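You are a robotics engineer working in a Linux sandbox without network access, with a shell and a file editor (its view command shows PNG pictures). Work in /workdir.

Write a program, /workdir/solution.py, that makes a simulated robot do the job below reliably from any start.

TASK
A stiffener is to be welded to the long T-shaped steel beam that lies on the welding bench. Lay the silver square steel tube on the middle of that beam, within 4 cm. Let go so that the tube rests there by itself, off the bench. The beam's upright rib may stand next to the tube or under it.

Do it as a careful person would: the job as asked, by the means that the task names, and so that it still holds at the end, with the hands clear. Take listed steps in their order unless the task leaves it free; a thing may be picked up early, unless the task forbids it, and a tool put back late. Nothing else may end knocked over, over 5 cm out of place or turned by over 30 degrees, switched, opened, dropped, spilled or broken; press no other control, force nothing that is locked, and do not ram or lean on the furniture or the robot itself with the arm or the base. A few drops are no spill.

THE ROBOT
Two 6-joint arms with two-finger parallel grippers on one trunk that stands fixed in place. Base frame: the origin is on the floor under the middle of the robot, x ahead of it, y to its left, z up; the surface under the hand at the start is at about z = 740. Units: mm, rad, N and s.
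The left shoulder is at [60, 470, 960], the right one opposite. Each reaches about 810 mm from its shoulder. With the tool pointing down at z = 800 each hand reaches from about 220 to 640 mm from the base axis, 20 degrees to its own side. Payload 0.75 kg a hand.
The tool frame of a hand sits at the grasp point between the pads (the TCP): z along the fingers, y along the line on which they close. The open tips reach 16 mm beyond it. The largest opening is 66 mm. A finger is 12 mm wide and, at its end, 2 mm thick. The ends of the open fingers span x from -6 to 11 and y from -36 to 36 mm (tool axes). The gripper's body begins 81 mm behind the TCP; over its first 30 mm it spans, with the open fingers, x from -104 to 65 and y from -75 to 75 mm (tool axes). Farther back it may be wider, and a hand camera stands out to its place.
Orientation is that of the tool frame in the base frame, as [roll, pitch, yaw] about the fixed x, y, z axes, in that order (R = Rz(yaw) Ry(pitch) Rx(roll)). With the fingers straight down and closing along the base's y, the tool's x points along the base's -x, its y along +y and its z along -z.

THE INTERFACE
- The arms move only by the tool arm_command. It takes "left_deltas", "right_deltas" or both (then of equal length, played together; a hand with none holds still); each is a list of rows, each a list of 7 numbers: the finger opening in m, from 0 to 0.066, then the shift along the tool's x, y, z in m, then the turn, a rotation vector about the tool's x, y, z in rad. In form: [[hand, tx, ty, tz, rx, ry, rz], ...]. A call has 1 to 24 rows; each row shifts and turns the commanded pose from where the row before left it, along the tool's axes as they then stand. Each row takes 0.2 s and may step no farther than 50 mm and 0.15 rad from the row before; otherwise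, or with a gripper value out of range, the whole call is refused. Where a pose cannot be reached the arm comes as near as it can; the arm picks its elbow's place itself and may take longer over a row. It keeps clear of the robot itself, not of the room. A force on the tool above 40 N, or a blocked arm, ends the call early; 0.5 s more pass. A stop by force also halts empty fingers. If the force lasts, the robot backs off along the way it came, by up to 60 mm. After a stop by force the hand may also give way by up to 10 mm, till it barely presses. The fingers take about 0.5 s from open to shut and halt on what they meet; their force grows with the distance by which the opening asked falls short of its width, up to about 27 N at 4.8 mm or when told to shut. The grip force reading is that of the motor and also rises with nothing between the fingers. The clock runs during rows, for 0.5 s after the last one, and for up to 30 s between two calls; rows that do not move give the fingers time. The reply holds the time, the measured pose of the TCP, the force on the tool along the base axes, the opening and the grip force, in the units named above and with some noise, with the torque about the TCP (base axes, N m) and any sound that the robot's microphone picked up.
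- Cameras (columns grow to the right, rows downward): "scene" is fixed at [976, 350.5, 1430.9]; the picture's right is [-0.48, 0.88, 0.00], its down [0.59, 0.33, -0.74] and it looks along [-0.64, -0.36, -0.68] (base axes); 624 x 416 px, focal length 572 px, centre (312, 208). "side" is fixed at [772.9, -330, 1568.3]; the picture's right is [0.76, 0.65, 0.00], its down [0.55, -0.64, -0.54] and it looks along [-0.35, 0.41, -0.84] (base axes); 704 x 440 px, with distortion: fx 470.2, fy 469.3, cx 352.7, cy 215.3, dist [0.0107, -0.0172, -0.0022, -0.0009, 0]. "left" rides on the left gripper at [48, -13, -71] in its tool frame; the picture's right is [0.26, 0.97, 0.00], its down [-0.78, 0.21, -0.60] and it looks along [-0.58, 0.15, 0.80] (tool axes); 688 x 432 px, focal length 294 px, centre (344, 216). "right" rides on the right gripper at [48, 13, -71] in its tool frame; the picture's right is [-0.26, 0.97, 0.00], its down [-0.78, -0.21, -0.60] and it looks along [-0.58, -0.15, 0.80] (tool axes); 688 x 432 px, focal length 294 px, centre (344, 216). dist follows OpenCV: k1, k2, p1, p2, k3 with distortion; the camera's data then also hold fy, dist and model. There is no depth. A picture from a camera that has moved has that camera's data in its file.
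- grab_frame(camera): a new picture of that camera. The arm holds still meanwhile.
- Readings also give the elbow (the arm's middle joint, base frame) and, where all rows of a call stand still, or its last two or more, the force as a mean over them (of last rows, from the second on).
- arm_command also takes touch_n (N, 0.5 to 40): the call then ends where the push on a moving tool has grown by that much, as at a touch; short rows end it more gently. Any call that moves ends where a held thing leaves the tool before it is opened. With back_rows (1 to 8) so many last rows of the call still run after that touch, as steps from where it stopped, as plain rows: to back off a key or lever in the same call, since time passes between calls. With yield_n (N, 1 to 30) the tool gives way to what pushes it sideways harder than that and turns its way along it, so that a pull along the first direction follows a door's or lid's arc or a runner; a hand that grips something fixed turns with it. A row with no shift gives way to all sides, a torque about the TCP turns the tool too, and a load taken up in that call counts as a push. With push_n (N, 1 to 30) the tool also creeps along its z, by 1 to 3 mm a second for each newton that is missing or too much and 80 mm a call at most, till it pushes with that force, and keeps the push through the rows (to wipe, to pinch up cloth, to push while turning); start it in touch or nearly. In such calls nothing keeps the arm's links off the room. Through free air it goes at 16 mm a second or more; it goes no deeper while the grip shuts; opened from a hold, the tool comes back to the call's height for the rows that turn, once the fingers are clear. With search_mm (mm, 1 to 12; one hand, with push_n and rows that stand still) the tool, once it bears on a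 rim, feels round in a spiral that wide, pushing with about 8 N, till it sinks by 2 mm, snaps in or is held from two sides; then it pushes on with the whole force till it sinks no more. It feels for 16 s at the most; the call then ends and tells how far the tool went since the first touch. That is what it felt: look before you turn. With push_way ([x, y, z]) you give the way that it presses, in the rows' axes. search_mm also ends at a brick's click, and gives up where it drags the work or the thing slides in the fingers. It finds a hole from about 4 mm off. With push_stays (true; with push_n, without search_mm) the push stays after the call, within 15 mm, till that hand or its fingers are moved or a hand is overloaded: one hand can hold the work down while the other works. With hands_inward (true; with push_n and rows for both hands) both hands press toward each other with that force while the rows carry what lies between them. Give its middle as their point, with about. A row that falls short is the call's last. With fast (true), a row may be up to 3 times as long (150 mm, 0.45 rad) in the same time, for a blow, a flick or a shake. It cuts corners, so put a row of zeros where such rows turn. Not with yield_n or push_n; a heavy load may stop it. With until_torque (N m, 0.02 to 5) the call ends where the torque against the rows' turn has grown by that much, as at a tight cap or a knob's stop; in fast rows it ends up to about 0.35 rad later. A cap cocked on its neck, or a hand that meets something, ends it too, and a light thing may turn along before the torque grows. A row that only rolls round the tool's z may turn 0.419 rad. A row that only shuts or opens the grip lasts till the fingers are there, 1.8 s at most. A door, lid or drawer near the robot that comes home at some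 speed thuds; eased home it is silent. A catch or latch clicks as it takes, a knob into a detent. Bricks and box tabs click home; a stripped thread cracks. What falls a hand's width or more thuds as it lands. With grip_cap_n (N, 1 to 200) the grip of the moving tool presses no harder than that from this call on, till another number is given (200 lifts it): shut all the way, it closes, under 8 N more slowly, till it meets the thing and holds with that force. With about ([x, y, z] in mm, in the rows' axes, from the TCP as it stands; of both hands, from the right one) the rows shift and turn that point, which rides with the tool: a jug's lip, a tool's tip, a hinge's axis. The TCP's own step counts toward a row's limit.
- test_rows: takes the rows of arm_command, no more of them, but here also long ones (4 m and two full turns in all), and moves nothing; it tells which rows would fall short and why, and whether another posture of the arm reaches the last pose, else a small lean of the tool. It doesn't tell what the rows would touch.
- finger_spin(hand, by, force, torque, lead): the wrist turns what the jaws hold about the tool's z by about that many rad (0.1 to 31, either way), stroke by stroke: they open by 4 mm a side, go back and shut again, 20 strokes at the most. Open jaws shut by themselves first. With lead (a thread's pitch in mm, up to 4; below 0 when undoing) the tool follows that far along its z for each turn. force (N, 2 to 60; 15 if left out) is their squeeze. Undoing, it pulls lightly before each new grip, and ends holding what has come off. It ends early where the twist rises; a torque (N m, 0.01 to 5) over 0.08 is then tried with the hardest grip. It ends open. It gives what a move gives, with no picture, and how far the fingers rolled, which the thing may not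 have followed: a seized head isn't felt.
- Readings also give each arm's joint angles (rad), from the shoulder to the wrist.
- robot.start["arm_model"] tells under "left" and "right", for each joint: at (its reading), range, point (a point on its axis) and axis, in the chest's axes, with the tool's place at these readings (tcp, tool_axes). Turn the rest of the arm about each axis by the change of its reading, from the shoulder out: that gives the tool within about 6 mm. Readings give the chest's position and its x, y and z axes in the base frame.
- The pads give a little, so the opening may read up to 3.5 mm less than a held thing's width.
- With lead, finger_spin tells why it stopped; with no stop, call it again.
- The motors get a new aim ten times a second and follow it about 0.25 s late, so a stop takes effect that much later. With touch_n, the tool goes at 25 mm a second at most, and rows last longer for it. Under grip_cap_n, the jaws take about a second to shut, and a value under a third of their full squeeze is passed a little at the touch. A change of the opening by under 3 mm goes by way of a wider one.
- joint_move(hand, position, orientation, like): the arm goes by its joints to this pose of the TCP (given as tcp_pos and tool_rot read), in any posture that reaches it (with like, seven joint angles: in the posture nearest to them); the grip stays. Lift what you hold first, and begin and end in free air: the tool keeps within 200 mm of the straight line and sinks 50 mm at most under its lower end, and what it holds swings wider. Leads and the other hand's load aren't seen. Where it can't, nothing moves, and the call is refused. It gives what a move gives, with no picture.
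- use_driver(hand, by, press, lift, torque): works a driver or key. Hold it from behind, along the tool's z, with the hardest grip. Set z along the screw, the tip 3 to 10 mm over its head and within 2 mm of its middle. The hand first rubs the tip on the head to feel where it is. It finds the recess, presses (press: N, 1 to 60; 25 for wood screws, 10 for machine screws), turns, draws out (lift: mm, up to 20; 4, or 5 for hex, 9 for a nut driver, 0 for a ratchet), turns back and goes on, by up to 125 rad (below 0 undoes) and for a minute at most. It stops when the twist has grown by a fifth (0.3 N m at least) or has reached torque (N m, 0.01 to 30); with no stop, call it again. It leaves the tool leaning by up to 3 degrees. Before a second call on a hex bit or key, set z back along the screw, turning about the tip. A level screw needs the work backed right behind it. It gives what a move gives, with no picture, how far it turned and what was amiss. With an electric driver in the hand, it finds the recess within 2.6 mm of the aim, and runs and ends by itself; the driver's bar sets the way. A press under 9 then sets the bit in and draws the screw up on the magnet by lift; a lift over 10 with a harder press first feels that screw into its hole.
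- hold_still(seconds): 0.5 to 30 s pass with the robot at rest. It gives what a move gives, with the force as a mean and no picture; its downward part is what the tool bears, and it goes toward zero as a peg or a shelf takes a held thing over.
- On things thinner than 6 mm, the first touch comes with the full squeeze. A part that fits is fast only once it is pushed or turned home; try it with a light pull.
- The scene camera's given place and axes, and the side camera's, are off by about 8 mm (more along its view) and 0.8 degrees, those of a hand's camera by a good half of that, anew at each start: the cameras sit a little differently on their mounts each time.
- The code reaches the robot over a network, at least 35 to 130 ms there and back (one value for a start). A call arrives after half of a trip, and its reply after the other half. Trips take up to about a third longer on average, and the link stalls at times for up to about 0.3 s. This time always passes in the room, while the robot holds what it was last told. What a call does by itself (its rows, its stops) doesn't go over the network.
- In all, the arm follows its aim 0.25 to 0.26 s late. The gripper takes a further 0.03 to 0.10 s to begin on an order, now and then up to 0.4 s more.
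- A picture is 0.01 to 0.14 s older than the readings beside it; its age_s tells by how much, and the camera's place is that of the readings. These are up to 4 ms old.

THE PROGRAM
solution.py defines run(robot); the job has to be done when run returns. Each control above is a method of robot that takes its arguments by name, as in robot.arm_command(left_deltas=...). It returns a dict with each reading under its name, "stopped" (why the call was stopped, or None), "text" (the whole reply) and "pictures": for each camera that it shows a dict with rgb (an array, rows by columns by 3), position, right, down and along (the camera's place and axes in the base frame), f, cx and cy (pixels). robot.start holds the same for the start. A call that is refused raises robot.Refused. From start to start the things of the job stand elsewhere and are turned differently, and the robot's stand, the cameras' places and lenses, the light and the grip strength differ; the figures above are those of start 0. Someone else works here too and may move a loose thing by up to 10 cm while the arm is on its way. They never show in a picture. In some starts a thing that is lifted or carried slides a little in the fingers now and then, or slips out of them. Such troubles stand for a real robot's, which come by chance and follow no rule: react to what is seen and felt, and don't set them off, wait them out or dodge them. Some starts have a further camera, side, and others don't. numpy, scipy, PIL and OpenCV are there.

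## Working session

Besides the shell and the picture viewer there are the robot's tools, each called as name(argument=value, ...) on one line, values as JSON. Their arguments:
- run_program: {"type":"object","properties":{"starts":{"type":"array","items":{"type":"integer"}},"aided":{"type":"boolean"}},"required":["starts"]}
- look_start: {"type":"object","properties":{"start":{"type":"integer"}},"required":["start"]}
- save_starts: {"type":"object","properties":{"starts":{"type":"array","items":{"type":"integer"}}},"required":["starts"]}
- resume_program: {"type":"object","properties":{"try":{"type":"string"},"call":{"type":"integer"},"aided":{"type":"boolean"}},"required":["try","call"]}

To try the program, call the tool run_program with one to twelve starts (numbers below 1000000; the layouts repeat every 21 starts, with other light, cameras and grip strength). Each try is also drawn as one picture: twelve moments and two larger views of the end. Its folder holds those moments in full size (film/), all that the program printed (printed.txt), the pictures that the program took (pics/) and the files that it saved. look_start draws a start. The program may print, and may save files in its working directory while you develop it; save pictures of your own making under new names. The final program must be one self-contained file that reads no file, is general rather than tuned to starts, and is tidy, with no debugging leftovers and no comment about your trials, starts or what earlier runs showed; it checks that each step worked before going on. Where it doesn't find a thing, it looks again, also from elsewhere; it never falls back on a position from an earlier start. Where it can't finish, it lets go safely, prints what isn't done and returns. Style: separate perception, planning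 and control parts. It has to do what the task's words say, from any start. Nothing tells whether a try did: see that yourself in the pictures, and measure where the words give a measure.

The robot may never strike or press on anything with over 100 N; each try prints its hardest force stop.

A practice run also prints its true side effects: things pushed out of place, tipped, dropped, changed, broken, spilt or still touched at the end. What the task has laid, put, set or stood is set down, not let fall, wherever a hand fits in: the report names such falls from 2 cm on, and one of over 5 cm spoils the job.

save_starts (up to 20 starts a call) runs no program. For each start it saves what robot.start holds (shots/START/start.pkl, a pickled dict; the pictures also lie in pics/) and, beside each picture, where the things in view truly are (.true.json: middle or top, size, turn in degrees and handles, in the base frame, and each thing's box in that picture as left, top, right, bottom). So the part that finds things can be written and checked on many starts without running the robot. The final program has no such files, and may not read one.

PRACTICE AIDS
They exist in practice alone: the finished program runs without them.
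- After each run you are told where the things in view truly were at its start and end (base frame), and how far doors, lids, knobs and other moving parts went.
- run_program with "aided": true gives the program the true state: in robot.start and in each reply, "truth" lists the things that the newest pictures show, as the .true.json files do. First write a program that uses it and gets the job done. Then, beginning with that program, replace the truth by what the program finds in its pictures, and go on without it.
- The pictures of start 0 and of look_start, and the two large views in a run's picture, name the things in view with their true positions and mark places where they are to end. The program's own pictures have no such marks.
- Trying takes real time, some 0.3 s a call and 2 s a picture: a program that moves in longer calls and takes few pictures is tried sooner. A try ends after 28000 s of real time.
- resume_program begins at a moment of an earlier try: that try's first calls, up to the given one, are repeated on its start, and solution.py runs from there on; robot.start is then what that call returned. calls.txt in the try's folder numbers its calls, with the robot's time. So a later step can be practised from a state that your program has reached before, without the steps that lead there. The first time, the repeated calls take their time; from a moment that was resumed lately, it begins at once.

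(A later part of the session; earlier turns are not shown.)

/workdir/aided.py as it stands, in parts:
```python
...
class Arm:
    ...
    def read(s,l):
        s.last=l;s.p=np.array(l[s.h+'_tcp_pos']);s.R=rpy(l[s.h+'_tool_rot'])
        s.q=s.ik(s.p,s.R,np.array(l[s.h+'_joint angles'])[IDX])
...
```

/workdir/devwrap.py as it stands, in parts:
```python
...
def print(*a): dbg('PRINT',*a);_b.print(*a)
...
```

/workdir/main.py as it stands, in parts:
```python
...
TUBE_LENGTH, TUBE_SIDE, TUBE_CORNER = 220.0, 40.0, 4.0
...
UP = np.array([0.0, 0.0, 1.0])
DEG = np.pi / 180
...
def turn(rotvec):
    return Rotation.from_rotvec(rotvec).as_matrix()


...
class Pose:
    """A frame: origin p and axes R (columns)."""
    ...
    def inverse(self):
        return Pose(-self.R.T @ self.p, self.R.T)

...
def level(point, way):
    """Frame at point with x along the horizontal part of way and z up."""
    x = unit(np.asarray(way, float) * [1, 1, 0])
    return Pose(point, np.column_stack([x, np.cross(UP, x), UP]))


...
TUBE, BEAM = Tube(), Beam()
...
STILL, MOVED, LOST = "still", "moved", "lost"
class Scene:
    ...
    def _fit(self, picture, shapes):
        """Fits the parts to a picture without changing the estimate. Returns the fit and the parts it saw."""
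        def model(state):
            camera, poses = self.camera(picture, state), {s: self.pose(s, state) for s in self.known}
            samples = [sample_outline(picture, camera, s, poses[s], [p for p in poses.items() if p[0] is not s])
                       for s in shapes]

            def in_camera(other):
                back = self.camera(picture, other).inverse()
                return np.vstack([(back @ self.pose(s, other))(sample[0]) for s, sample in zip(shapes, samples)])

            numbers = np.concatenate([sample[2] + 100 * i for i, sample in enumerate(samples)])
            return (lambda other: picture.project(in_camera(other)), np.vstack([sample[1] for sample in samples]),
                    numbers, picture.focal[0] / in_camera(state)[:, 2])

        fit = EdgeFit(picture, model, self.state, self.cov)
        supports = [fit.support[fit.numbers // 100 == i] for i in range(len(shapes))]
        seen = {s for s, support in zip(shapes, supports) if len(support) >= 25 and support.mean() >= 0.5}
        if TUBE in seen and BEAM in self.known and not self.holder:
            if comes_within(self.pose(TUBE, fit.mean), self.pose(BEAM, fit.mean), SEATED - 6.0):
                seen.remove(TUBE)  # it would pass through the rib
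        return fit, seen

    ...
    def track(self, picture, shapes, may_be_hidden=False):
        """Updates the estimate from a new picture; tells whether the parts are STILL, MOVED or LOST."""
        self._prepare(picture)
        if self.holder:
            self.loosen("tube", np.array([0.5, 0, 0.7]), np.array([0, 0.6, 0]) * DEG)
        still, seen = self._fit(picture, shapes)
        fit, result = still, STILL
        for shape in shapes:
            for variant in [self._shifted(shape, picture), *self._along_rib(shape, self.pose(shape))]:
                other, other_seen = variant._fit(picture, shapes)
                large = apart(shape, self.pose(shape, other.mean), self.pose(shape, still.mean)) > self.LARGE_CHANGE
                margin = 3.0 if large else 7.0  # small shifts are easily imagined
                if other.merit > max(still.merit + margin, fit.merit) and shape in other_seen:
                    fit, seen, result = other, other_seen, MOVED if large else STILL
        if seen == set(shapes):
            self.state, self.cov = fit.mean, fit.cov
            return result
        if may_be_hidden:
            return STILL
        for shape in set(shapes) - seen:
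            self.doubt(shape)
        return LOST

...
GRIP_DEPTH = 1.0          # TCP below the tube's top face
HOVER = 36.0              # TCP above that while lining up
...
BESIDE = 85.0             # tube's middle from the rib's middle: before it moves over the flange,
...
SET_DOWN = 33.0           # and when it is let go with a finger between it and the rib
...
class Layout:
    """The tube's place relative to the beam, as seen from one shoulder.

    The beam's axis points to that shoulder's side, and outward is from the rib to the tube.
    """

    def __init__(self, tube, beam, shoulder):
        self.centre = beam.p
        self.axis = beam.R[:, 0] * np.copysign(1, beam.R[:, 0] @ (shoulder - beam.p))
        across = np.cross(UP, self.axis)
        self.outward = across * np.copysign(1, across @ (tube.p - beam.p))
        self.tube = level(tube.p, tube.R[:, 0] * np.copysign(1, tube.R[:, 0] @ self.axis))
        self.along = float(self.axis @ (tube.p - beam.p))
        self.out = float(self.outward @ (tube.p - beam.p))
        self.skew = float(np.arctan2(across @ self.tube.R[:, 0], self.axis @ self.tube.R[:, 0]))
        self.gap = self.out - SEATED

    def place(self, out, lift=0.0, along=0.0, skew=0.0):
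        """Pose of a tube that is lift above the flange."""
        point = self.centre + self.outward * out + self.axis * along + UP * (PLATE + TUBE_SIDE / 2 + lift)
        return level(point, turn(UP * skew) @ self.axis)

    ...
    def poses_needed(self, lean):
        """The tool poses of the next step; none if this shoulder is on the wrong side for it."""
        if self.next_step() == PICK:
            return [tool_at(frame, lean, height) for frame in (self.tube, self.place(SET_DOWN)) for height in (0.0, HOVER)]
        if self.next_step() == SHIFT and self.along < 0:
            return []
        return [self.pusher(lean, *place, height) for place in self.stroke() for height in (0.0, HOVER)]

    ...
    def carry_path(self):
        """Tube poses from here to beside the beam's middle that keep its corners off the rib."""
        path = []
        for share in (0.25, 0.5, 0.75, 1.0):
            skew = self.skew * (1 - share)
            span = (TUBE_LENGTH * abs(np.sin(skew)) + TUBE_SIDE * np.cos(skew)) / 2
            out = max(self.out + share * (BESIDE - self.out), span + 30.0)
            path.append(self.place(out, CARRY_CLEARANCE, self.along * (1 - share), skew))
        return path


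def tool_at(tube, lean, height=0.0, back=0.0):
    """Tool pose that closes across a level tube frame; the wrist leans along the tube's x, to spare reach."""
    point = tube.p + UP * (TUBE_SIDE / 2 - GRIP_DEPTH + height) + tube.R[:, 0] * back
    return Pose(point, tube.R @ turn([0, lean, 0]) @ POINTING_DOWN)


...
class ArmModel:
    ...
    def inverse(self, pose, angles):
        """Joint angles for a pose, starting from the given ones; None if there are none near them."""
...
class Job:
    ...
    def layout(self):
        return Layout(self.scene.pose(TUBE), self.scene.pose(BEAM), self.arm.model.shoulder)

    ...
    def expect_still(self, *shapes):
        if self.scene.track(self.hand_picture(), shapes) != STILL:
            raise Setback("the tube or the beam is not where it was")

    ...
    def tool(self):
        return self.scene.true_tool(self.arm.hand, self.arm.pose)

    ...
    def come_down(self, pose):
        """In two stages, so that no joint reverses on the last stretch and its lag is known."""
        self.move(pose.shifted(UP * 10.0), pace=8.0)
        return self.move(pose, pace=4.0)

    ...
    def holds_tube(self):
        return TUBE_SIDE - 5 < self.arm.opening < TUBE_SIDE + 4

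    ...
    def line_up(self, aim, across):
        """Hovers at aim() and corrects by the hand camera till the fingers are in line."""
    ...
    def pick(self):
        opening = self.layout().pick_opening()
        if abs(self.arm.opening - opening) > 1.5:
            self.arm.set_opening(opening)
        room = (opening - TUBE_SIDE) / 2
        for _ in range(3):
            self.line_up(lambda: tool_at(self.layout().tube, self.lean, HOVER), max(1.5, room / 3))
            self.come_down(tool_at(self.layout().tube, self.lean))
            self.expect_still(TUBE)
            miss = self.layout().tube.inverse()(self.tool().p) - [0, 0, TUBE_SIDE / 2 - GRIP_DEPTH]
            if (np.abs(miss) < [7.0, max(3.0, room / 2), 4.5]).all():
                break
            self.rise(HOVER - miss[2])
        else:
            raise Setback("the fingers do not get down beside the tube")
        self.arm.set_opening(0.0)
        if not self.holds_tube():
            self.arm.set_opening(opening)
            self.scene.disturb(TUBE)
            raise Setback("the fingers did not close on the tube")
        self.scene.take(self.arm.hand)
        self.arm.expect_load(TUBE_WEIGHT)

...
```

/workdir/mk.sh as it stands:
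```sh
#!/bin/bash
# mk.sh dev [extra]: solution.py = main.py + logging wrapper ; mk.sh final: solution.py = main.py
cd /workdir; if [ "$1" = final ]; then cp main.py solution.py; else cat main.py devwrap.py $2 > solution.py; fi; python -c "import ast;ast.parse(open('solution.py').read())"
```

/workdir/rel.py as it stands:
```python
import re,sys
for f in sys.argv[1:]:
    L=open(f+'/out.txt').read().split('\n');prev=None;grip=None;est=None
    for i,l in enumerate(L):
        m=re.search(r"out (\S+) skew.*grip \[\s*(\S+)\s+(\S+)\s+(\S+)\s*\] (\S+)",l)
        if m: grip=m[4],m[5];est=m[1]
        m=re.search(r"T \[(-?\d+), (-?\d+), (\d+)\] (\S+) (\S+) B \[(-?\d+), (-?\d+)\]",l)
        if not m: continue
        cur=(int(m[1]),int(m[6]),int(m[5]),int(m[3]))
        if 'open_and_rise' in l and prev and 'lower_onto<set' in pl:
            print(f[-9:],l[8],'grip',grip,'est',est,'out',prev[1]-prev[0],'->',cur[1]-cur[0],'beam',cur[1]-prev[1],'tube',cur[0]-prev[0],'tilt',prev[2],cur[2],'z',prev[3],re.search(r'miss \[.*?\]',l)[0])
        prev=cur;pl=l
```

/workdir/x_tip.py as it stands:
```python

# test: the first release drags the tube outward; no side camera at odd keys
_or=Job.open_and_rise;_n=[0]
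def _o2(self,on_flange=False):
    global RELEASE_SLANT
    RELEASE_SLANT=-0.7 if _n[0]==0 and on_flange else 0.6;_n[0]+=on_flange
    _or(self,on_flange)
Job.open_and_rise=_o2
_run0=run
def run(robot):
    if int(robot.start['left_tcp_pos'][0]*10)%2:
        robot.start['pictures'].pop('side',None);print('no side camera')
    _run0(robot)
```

```bash
cd /workdir && python - <<'EOF'
s=open('main.py').read()
def rep(a,b,n=1):
    global s
    assert s.count(a)==n,(a,s.count(a))
    s=s.replace(a,b)
rep('''        """Fits the parts to a picture without changing the estimate. Returns the fit and the parts it saw."""
''','''        """Fits the parts to a picture without changing the estimate.

        Returns the fit and, for the parts that it saw, the share of their outline that the picture bears out.
        """
''')
rep('''        seen = {s for s, support in zip(shapes, supports) if len(support) >= 25 and support.mean() >= 0.5}
''','''        seen = {s: share.mean() for s, share in zip(shapes, supports) if len(share) >= 25 and share.mean() >= 0.5}
''')
rep("                seen.remove(TUBE)  # it would pass through the rib","                del seen[TUBE]  # it would pass through the rib")
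rep('''        still, seen = self._fit(picture, shapes)
        fit, result = still, STILL
''','''        still, still_seen = self._fit(picture, shapes)
        fit, seen, result = still, still_seen, STILL
''')
rep('''                if other.merit > max(still.merit + margin, fit.merit) and shape in other_seen:
''','''                clearer = other_seen.get(shape, 0.0) > still_seen.get(shape, 0.0)
                if clearer and other.merit > max(still.merit + margin, fit.merit):
''')
rep("        if seen == set(shapes):\n","        if len(seen) == len(shapes):\n")
rep("        for shape in set(shapes) - seen:\n","        for shape in set(shapes) - set(seen):\n")
rep('''        self.along = float(self.axis @ (tube.p - beam.p))
''','''        top = max((*tube.R.T[1:], *-tube.R.T[1:]), key=lambda face: face[2])
        roll = -np.arcsin(top @ self.tube.R[:, 1])
        self.grasp = Pose(tube.p, self.tube.R @ turn([roll * (abs(roll) > 8 * DEG), 0, 0]))
        self.along = float(self.axis @ (tube.p - beam.p))
''')
rep('''    The beam's axis points to that shoulder's side, and outward is from the rib to the tube.
''','''    The beam's axis points to that shoulder's side, and outward is from the rib to the tube. tube is the tube's
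    level frame; grasp is the same, but rolled with a tube that leans on the flange's edge.
''')
rep('''            return [tool_at(frame, lean, height) for frame in (self.tube, self.place(SET_DOWN)) for height in (0.0, HOVER)]
''','''            frames = self.grasp, self.place(SET_DOWN)
            return [tool_at(frame, lean, height) for frame in frames for height in (0.0, HOVER)]
''')
rep('''    """Tool pose that closes across a level tube frame; the wrist leans along the tube's x, to spare reach."""
    point = tube.p + UP * (TUBE_SIDE / 2 - GRIP_DEPTH + height) + tube.R[:, 0] * back
''','''    """Tool pose that closes across a tube frame; the wrist leans along the tube's x, to spare reach."""
    point = tube(np.array([back, 0, TUBE_SIDE / 2 - GRIP_DEPTH + height]))
''')
rep('''            self.line_up(lambda: tool_at(self.layout().tube, self.lean, HOVER), max(1.5, room / 3))
            self.come_down(tool_at(self.layout().tube, self.lean))
            self.expect_still(TUBE)
            miss = self.layout().tube.inverse()(self.tool().p) - [0, 0, TUBE_SIDE / 2 - GRIP_DEPTH]
''','''            self.line_up(lambda: tool_at(self.layout().grasp, self.lean, HOVER), max(1.5, room / 3))
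            self.come_down(tool_at(self.layout().grasp, self.lean))
            self.expect_still(TUBE)
            miss = self.layout().grasp.inverse()(self.tool().p) - [0, 0, TUBE_SIDE / 2 - GRIP_DEPTH]
''')
rep("return TUBE_SIDE - 5 < self.arm.opening < TUBE_SIDE + 4","return TUBE_SIDE - 5 < self.arm.opening < TUBE_SIDE + 7")
open('main.py','w').write(s)
EOF
export OMP_NUM_THREADS=1; python - <<'EOF'
import sys; sys.path.insert(0,'/workdir')
import main as M, numpy as np
np.set_printoptions(suppress=True,precision=2)
beam=M.level([460,0,740],[0,-1,0])
for side in (1,-1):
  for k in range(4):
    t=beam@M.Pose([0,side*48,24.5],M.turn([-side*0.35+k*np.pi/2,0,0]))
    for sh in (470,-470):
        L=M.Layout(t,beam,np.array([60,sh,960.]));print(side,k,sh,L.outward,L.grasp.R[:,2],end=' | ')
    print()
EOF
sed -i 's/fit.support\[fit.numbers/fit.support[fit.numbers/' devwrap.py; ./mk.sh dev x_tip.py
```

```text
1 0 470 [ 1. -0. -0.] [0.34 0.   0.94] | 1 0 -470 [ 1.  0. -0.] [0.34 0.   0.94] | 
1 1 470 [ 1. -0. -0.] [0.34 0.   0.94] | 1 1 -470 [ 1.  0. -0.] [0.34 0.   0.94] | 
1 2 470 [ 1. -0. -0.] [0.34 0.   0.94] | 1 2 -470 [ 1.  0. -0.] [0.34 0.   0.94] | 
1 3 470 [ 1. -0. -0.] [0.34 0.   0.94] | 1 3 -470 [ 1.  0. -0.] [0.34 0.   0.94] | 
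-1 0 470 [-1.  0.  0.] [-0.34  0.    0.94] | -1 0 -470 [-1. -0.  0.] [-0.34  0.    0.94] | 
-1 1 470 [-1.  0.  0.] [-0.34  0.    0.94] | -1 1 -470 [-1. -0.  0.] [-0.34  0.    0.94] | 
-1 2 470 [-1.  0.  0.] [-0.34  0.    0.94] | -1 2 -470 [-1. -0.  0.] [-0.34  0.    0.94] | 
-1 3 470 [-1.  0.  0.] [-0.34  0.    0.94] | -1 3 -470 [-1. -0.  0.] [-0.34  0.    0.94] | 
```

run_program(starts=[11,6,45,17,8,22], aided=true)

```text
start 11: the program ran to its end; ended at 110 s after 72 calls; force stops 2, the hardest at 40 N; side effects: none; picture: runs/019_start11/film.png
truly, at the start (base frame, mm): box tube middle [340.0, 100.0, 760.0], turned -70.0 degrees; tee beam middle [460.0, 0.0, 763.0], turned -90.0 degrees; wire brush middle [550.0, -229.0, 754.0], turned 94.0 degrees; gas nozzle middle [608.0, 281.0, 756.0], turned 50.0 degrees; torch trigger middle [576.0, 450.0, 756.0], turned to -0.0 degrees (shut 0.0, open 11.0); welding torch middle [574.0, 445.0, 756.0], turned 50.0 degrees; bright steel plate middle [600.0, 40.0, 743.0], turned -90.0 degrees; chipping hammer middle [732.0, 255.0, 753.0], turned 88.0 degrees; dark steel plate middle [651.0, 40.0, 743.0], turned -90.0 degrees; thick steel plate middle [700.0, -260.0, 745.0], turned -93.0 degrees
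truly, at the end (base frame, mm): box tube middle [440.0, -4.0, 766.0], turned -90.0 degrees; tee beam middle [463.0, -2.0, 763.0], turned -90.0 degrees; bright steel plate middle [600.0, 40.0, 743.0], turned -90.0 degrees; gas nozzle middle [608.0, 281.0, 756.0], turned 50.0 degrees; dark steel plate middle [651.0, 40.0, 743.0], turned -90.0 degrees; chipping hammer middle [732.0, 255.0, 753.0], turned 88.0 degrees; torch trigger middle [576.0, 450.0, 756.0], turned to -0.0 degrees (shut 0.0, open 11.0); wire brush middle [550.0, -229.0, 754.0], turned 94.0 degrees; welding torch middle [574.0, 445.0, 756.0], turned 50.0 degrees
truly, parts that move: torch trigger turns from 0 (shut) to 11 (open) degrees: -0 at the start, -0 to -0 on the way, -0 at the end; right bench drawer slides from 0 (shut) to 360 (open) mm: 0 at the start, 0 to 0 on the way, 0 at the end
no side camera
Setback: from close by, the tube is not where it seemed to be
Done: the tube rests on the flange, 24 mm beside the rib's middle and 3 mm along from the beam's middle.

start 6: the program ran to its end; ended at 117 s after 76 calls; force stops 1, the hardest at 40 N; side effects: none; picture: runs/019_start6/film.png
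truly, at the start (base frame, mm): box tube middle [390.0, 150.0, 760.0], turned -70.0 degrees; tee beam middle [510.0, 50.0, 763.0], turned -90.0 degrees; wire brush middle [600.0, -179.0, 754.0], turned 94.0 degrees; gas nozzle middle [658.0, 331.0, 756.0], turned 50.0 degrees; welding torch middle [624.0, 494.0, 756.0], turned 50.0 degrees; torch trigger middle [626.0, 500.0, 756.0], turned to -0.0 degrees (shut 0.0, open 11.0); bright steel plate middle [650.0, 90.0, 743.0], turned -90.0 degrees
truly, at the end (base frame, mm): box tube middle [493.0, 43.0, 766.0], turned -90.0 degrees; tee beam middle [516.0, 47.0, 763.0], turned -90.0 degrees; bright steel plate middle [650.0, 90.0, 743.0], turned -90.0 degrees; gas nozzle middle [658.0, 331.0, 756.0], turned 50.0 degrees; dark steel plate middle [701.0, 90.0, 743.0], turned -90.0 degrees; chipping hammer middle [782.0, 305.0, 753.0], turned 88.0 degrees; wire brush middle [600.0, -179.0, 754.0], turned 94.0 degrees; torch trigger middle [626.0, 500.0, 756.0], turned to -0.0 degrees (shut 0.0, open 11.0); welding torch middle [624.0, 494.0, 756.0], turned 50.0 degrees
truly, parts that move: torch trigger turns from 0 (shut) to 11 (open) degrees: -0 at the start, -0 to -0 on the way, -0 at the end; right bench drawer slides from 0 (shut) to 360 (open) mm: 0 at the start, 0 to 0 on the way, 0 at the end
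Setback: from close by, the tube is not where it seemed to be
Done: the tube rests on the flange, 22 mm beside the rib's middle and 5 mm along from the beam's middle.

start 45: the program ran to its end; ended at 117 s after 76 calls; force stops 1, the hardest at 40 N; side effects: none; picture: runs/019_start45/film.png
truly, at the start (base frame, mm): box tube middle [390.0, 150.0, 760.0], turned -70.0 degrees; tee beam middle [510.0, 50.0, 763.0], turned -90.0 degrees; gas nozzle middle [658.0, 331.0, 756.0], turned 50.0 degrees; welding torch middle [624.0, 494.0, 756.0], turned 50.0 degrees; torch trigger middle [626.0, 500.0, 756.0], turned to -0.0 degrees (shut 0.0, open 11.0); right bench drawer middle [402.0, 32.0, 638.0], slid to 0.0 (shut 0.0, open 360.0); bright steel plate middle [650.0, 90.0, 743.0], turned -90.0 degrees
truly, at the end (base frame, mm): box tube middle [494.0, 49.0, 766.0], turned -90.0 degrees; tee beam middle [517.0, 47.0, 763.0], turned -90.0 degrees; bright steel plate middle [650.0, 90.0, 743.0], turned -90.0 degrees; gas nozzle middle [658.0, 331.0, 756.0], turned 50.0 degrees; dark steel plate middle [701.0, 90.0, 743.0], turned -90.0 degrees; chipping hammer middle [782.0, 305.0, 753.0], turned 88.0 degrees; torch trigger middle [626.0, 500.0, 756.0], turned to -0.0 degrees (shut 0.0, open 11.0); welding torch middle [624.0, 494.0, 756.0], turned 50.0 degrees; wire brush middle [600.0, -179.0, 754.0], turned 94.0 degrees
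truly, parts that move: torch trigger turns from 0 (shut) to 11 (open) degrees: -0 at the start, -0 to -0 on the way, -0 at the end; right bench drawer slides from 0 (shut) to 360 (open) mm: 0 at the start, 0 to 0 on the way, 0 at the end
Setback: from close by, the tube is not where it seemed to be
Done: the tube rests on the flange, 24 mm beside the rib's middle and 2 mm along from the beam's middle.

start 17: the program ran to its end; ended at 115 s after 74 calls; force stops 1, the hardest at 40 N; side effects: none; picture: runs/019_start17/film.png
truly, at the start (base frame, mm): box tube middle [340.0, 100.0, 760.0], turned -70.0 degrees; tee beam middle [460.0, 0.0, 763.0], turned -90.0 degrees; wire brush middle [550.0, -229.0, 754.0], turned 94.0 degrees; gas nozzle middle [608.0, 281.0, 756.0], turned 50.0 degrees; bright steel plate middle [600.0, 40.0, 743.0], turned -90.0 degrees; welding torch middle [574.0, 444.0, 756.0], turned 50.0 degrees; torch trigger middle [576.0, 450.0, 756.0], turned to -0.0 degrees (shut 0.0, open 11.0); dark steel plate middle [651.0, 40.0, 743.0], turned -90.0 degrees; chipping hammer middle [732.0, 255.0, 753.0], turned 88.0 degrees
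truly, at the end (base frame, mm): box tube middle [440.0, -12.0, 766.0], turned -90.0 degrees; tee beam middle [463.0, -2.0, 763.0], turned -90.0 degrees; bright steel plate middle [600.0, 40.0, 743.0], turned -90.0 degrees; gas nozzle middle [608.0, 281.0, 756.0], turned 50.0 degrees; dark steel plate middle [651.0, 40.0, 743.0], turned -90.0 degrees; chipping hammer middle [732.0, 255.0, 753.0], turned 88.0 degrees; wire brush middle [550.0, -229.0, 754.0], turned 94.0 degrees; welding torch middle [574.0, 444.0, 756.0], turned 50.0 degrees
truly, parts that move: torch trigger turns from 0 (shut) to 11 (open) degrees: -0 at the start, -0 to -0 on the way, -0 at the end; right bench drawer slides from 0 (shut) to 360 (open) mm: 0 at the start, 0 to 0 on the way, 0 at the end
no side camera
Setback: from close by, the tube is not where it seemed to be
Done: the tube rests on the flange, 23 mm beside the rib's middle and 7 mm along from the beam's middle.

start 8: the program ran to its end; ended at 104 s after 68 calls; force stops 0; side effects: none; picture: runs/019_start8/film.png
truly, at the start (base frame, mm): box tube middle [290.0, 50.0, 760.0], turned -70.0 degrees; tee beam middle [410.0, -50.0, 763.0], turned -90.0 degrees; wire brush middle [500.0, -279.0, 754.0], turned 94.0 degrees; gas nozzle middle [558.0, 231.0, 756.0], turned 50.0 degrees; bright steel plate middle [550.0, -10.0, 743.0], turned -90.0 degrees; thick steel plate middle [650.0, -310.0, 745.0], turned -93.0 degrees; torch trigger middle [526.0, 400.0, 756.0], turned to -0.0 degrees (shut 0.0, open 11.0); dark steel plate middle [601.0, -10.0, 743.0], turned -90.0 degrees; welding torch middle [524.0, 395.0, 756.0], turned 50.0 degrees; chipping hammer middle [682.0, 205.0, 753.0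], turned 88.0 degrees
truly, at the end (base frame, mm): box tube middle [391.0, -49.0, 766.0], turned -90.0 degrees; tee beam middle [414.0, -48.0, 763.0], turned -90.0 degrees; wire brush middle [500.0, -279.0, 754.0], turned 94.0 degrees; bright steel plate middle [550.0, -10.0, 743.0], turned -90.0 degrees; dark steel plate middle [601.0, -10.0, 743.0], turned -90.0 degrees; thick steel plate middle [650.0, -310.0, 745.0], turned -93.0 degrees; welding torch middle [524.0, 395.0, 756.0], turned 50.0 degrees; torch trigger middle [526.0, 400.0, 756.0], turned to -0.0 degrees (shut 0.0, open 11.0); gas nozzle middle [558.0, 231.0, 756.0], turned 50.0 degrees
truly, parts that move: torch trigger turns from 0 (shut) to 11 (open) degrees: -0 at the start, -0 to -0 on the way, -0 at the end
no side camera
Setback: from close by, the tube is not where it seemed to be
Done: the tube rests on the flange, 21 mm beside the rib's middle and 2 mm along from the beam's middle.

start 22: the program ran to its end; ended at 67 s after 41 calls; force stops 0; side effects: none; picture: runs/019_start22/film.png
truly, at the start (base frame, mm): box tube middle [290.0, 100.0, 760.0], turned -70.0 degrees; tee beam middle [410.0, 0.0, 763.0], turned -90.0 degrees; gas nozzle middle [558.0, 281.0, 756.0], turned 50.0 degrees; wire brush middle [500.0, -229.0, 754.0], turned 94.0 degrees; bright steel plate middle [550.0, 40.0, 743.0], turned -90.0 degrees; torch trigger middle [526.0, 450.0, 756.0], turned to -0.0 degrees (shut 0.0, open 11.0); welding torch middle [524.0, 444.0, 756.0], turned 50.0 degrees; dark steel plate middle [601.0, 40.0, 743.0], turned -90.0 degrees; chipping hammer middle [682.0, 255.0, 753.0], turned 88.0 degrees; thick steel plate middle [650.0, -260.0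, 745.0], turned -93.0 degrees
truly, at the end (base frame, mm): box tube middle [389.0, -2.0, 766.0], turned -90.0 degrees; tee beam middle [412.0, -1.0, 763.0], turned -90.0 degrees; bright steel plate middle [550.0, 40.0, 743.0], turned -90.0 degrees; dark steel plate middle [601.0, 40.0, 743.0], turned -90.0 degrees; chipping hammer middle [682.0, 255.0, 753.0], turned 88.0 degrees; wire brush middle [500.0, -229.0, 754.0], turned 94.0 degrees; torch trigger middle [526.0, 450.0, 756.0], turned to -0.0 degrees (shut 0.0, open 11.0); welding torch middle [524.0, 444.0, 756.0], turned 50.0 degrees
truly, parts that move: torch trigger turns from 0 (shut) to 11 (open) degrees: -0 at the start, -0 to -0 on the way, -0 at the end
Done: the tube rests on the flange, 23 mm beside the rib's middle and 0 mm along from the beam's middle.
```

```bash
cd /workdir && cp main.py main_v7.py; for s in 11 6 45 17; do echo == $s; grep -E -B3 -A2 'STOP' runs/019_start$s/out.txt | cut -c1-190; done; python rel.py runs/019*; for s in 11 6 45 17 8; do grep -E 'opening 0|  hand' runs/019_start$s/out.txt | tr '\n' ' '; echo; done
```

```text
== 11
   35.4 l move_over_flange<carry       [425.   -3.7 790.2] miss [-0.3  0.7  1.2] F [-20.  22.  -2.] w 40.0 T [425, -3, 778] -91 1 B [460, 0] -90
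   track left still 56.9[t0.76/111 b0.85/213] 57.9[t0.75/112 b0.86/213] 58.2[t0.76/111 b0.85/210] along 0.7 out 38.7 skew -0.1 z 782.7 roll 0 grip [-0.8  0.1 16.8] 17.5
   38.5 l lower_onto<set_down          [422.8  -3.7 768.1] miss [ 1.8 -3.1 11.8] F [ 2. -1. 11.] w 40.0 T [425, -7, 766] -91 0 B [460, 0] -90
   STOP stopped in row 3 (left hand): the force on the tool passed its limit at 40 N (the readings are from after the stop); the commanded pose is now the measured one
   39.9 l set_down                     [430.8  -3.7 775.1] miss [-6.3 -3.8  5. ] F [-1.  0.  1.] w 40.0 T [425, -8, 766] -90 1 B [460, 0] -90
   41.3 l lower_onto<rest_on<set_down  [424.3  -7.5 768.1] miss [ 0.4 -5.5 11.5] F [ 6. -6. 10.] w 40.0 T [425, -13, 766] -90 0 B [460, 0] -90
--
   73.7 opening 0 -> 40.0
   75.2 l carry                        [418.1 -16.1 796.5] miss [-1.1 -1.3  2.2] F [-19.  23.  -2.] w 40.0 T [418, -16, 784] -92 1 B [461, -1] -90
   track left still 55.0[t0.77/116 b0.83/199] 54.9[t0.80/118 b0.81/204] 55.4[t0.79/112 b0.83/200] along -14.4 out 45.8 skew -1.6 z 783.6 roll -1 grip [-0.9 -0.2 20.1] 17.6
   STOP stopped in row 4 (left hand): the force on the tool passed its limit at 40 N (the readings are from after the stop); the commanded pose is now the measured one
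   78.3 l carry                        [378.6  -3.8 794.2] miss [ 12.4  -1.7 -18.5] F [-15.  20.  -1.] w 40.0 T [391, -4, 761] -91 2 B [461, -1] -90
   79.2 l carry                        [378.6  -3.8 794.2] miss [ 2.5 -0.7 -6.2] F [ 17. -23. -12.] w 40.0 T [381, -4, 773] -90 1 B [461, -1] -90
== 6
   77.5 opening 0 -> 39.6
   78.9 l carry                        [457.4  29.7 798.5] miss [ 0.3 -2.3  2.6] F [-17.  15.  -1.] w 39.6 T [464, 38, 786] -91 2 B [513, 48] -90
   track left still 38.4[t0.68/111 b0.88/123] 39.9[t0.71/109 b0.88/123] 38.0[t0.68/111 b0.88/122] along -9.5 out 52.0 skew -0.7 z 787.5 roll -0 grip [ 2.9  0.3 15. ] 22.7
   STOP stopped in row 4 (left hand): the force on the tool passed its limit at 40 N (the readings are from after the stop); the commanded pose is now the measured one
   82.0 l carry                        [424.1  36.4 793.4] miss [  6.    1.3 -16.4] F [-15.  13.  -0.] w 39.6 T [435, 50, 762] -91 2 B [513, 48] -90
   83.0 l carry                        [424.1  36.4 793.4] miss [-0.1  1.9 -6.8] F [ 17. -16. -14.] w 39.6 T [429, 49, 771] -90 2 B [513, 48] -90
== 45
   40.9 l move_over_flange<carry       [476.7  49.6 796.9] miss [-1.  -0.7  1.7] F [-20.  14.  -1.] w 40.0 T [471, 53, 778] -90 1 B [510, 50] -90
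   track left still 45.9[t0.74/112 b0.87/148] 48.0[t0.78/116 b0.86/149] 46.8[t0.74/113 b0.87/148] along -1.0 out 41.6 skew 0.4 z 781.2 roll -0 grip [-1.7  0.3 15.7] 23.7
   43.8 l lower_onto<set_down          [477.2  49.  776.7] miss [ 2.8 -2.8  9.7] F [-27.  21.   8.] w 40.0 T [474, 50, 766] -90 0 B [510, 50] -90
   STOP stopped in row 3 (left hand): the force on the tool passed its limit at 40 N (the readings are from after the stop); the commanded pose is now the measured one
   45.2 l set_down                     [485.2  49.  783.7] miss [-5.4 -4.   3.3] F [-1.  2. -1.] w 40.0 T [474, 49, 766] -90 1 B [510, 50] -90
   46.3 l lower_onto<rest_on<set_down  [479.4  45.  776.7] miss [ 0.8 -0.9  9.6] F [ 8. -5.  9.] w 40.0 T [475, 48, 766] -90 0 B [510, 50] -90
== 17
   73.6 opening 0 -> 39.6
   75.0 l carry                        [406.9 -21.4 800.2] miss [-1.2 -1.   3.6] F [-15.  17.  -0.] w 39.6 T [409, -11, 786] -91 1 B [461, -1] -90
   track left still 67.1[t0.76/114 b0.85/256] 67.9[t0.81/110 b0.85/255] 67.4[t0.76/114 b0.85/256] along -10.2 out 53.3 skew -1.0 z 783.2 roll 1 grip [ 3.5  0.  17. ] 17.5
   STOP stopped in row 4 (left hand): the force on the tool passed its limit at 40 N (the readings are from after the stop); the commanded pose is now the measured one
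   78.1 l carry                        [373.6 -12.9 800. ] miss [ 11.3  -0.4 -20. ] F [-14.  18.  -1.] w 39.6 T [388, 0, 763] -90 1 B [461, -1] -90
   79.1 l carry                        [373.6 -12.9 800. ] miss [ 3.4  0.5 -7.4] F [ 16. -21. -12.] w 39.6 T [380, 0, 775] -89 1 B [461, -1] -90
   hand ('left', 18)    26.8 opening 0 -> 40.0    hand ('left', 18)    73.7 opening 0 -> 40.0    hand ('left', 10) 
   hand ('left', 23)    30.2 opening 0 -> 39.9    hand ('left', 23)    77.5 opening 0 -> 39.6    hand ('left', 10) 
   hand ('left', 23)    29.7 opening 0 -> 40.0    hand ('left', 23)    77.2 opening 0 -> 39.7    hand ('left', 10) 
   hand ('left', 18)    27.3 opening 0 -> 39.9    hand ('left', 18)    73.6 opening 0 -> 39.6    hand ('left', 10) 
   hand ('right', 10)    23.1 opening 0 -> 39.8    hand ('right', 10)    69.4 opening 0 -> 40.1    hand ('right', 10) 
```

```bash
cd /workdir && python - <<'EOF'
s=open('main.py').read()
a="            out = max(self.out + share * (BESIDE - self.out), span + 30.0)\n"
b="            out = max(self.out - share * max(self.out - BESIDE, 0.0), span + 30.0)\n"
assert a in s
open('main.py','w').write(s.replace(a,b))
EOF
cat > x_noside.py <<'EOF'

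_run0=run
def run(robot):
    if int(robot.start['left_tcp_pos'][1]*10)%2:
        robot.start['pictures'].pop('side',None);print('no side camera')
    _run0(robot)
EOF
cat x_move.py x_noside.py > /tmp/e.py; ./mk.sh dev /tmp/e.py
```

```text
(no output)
```

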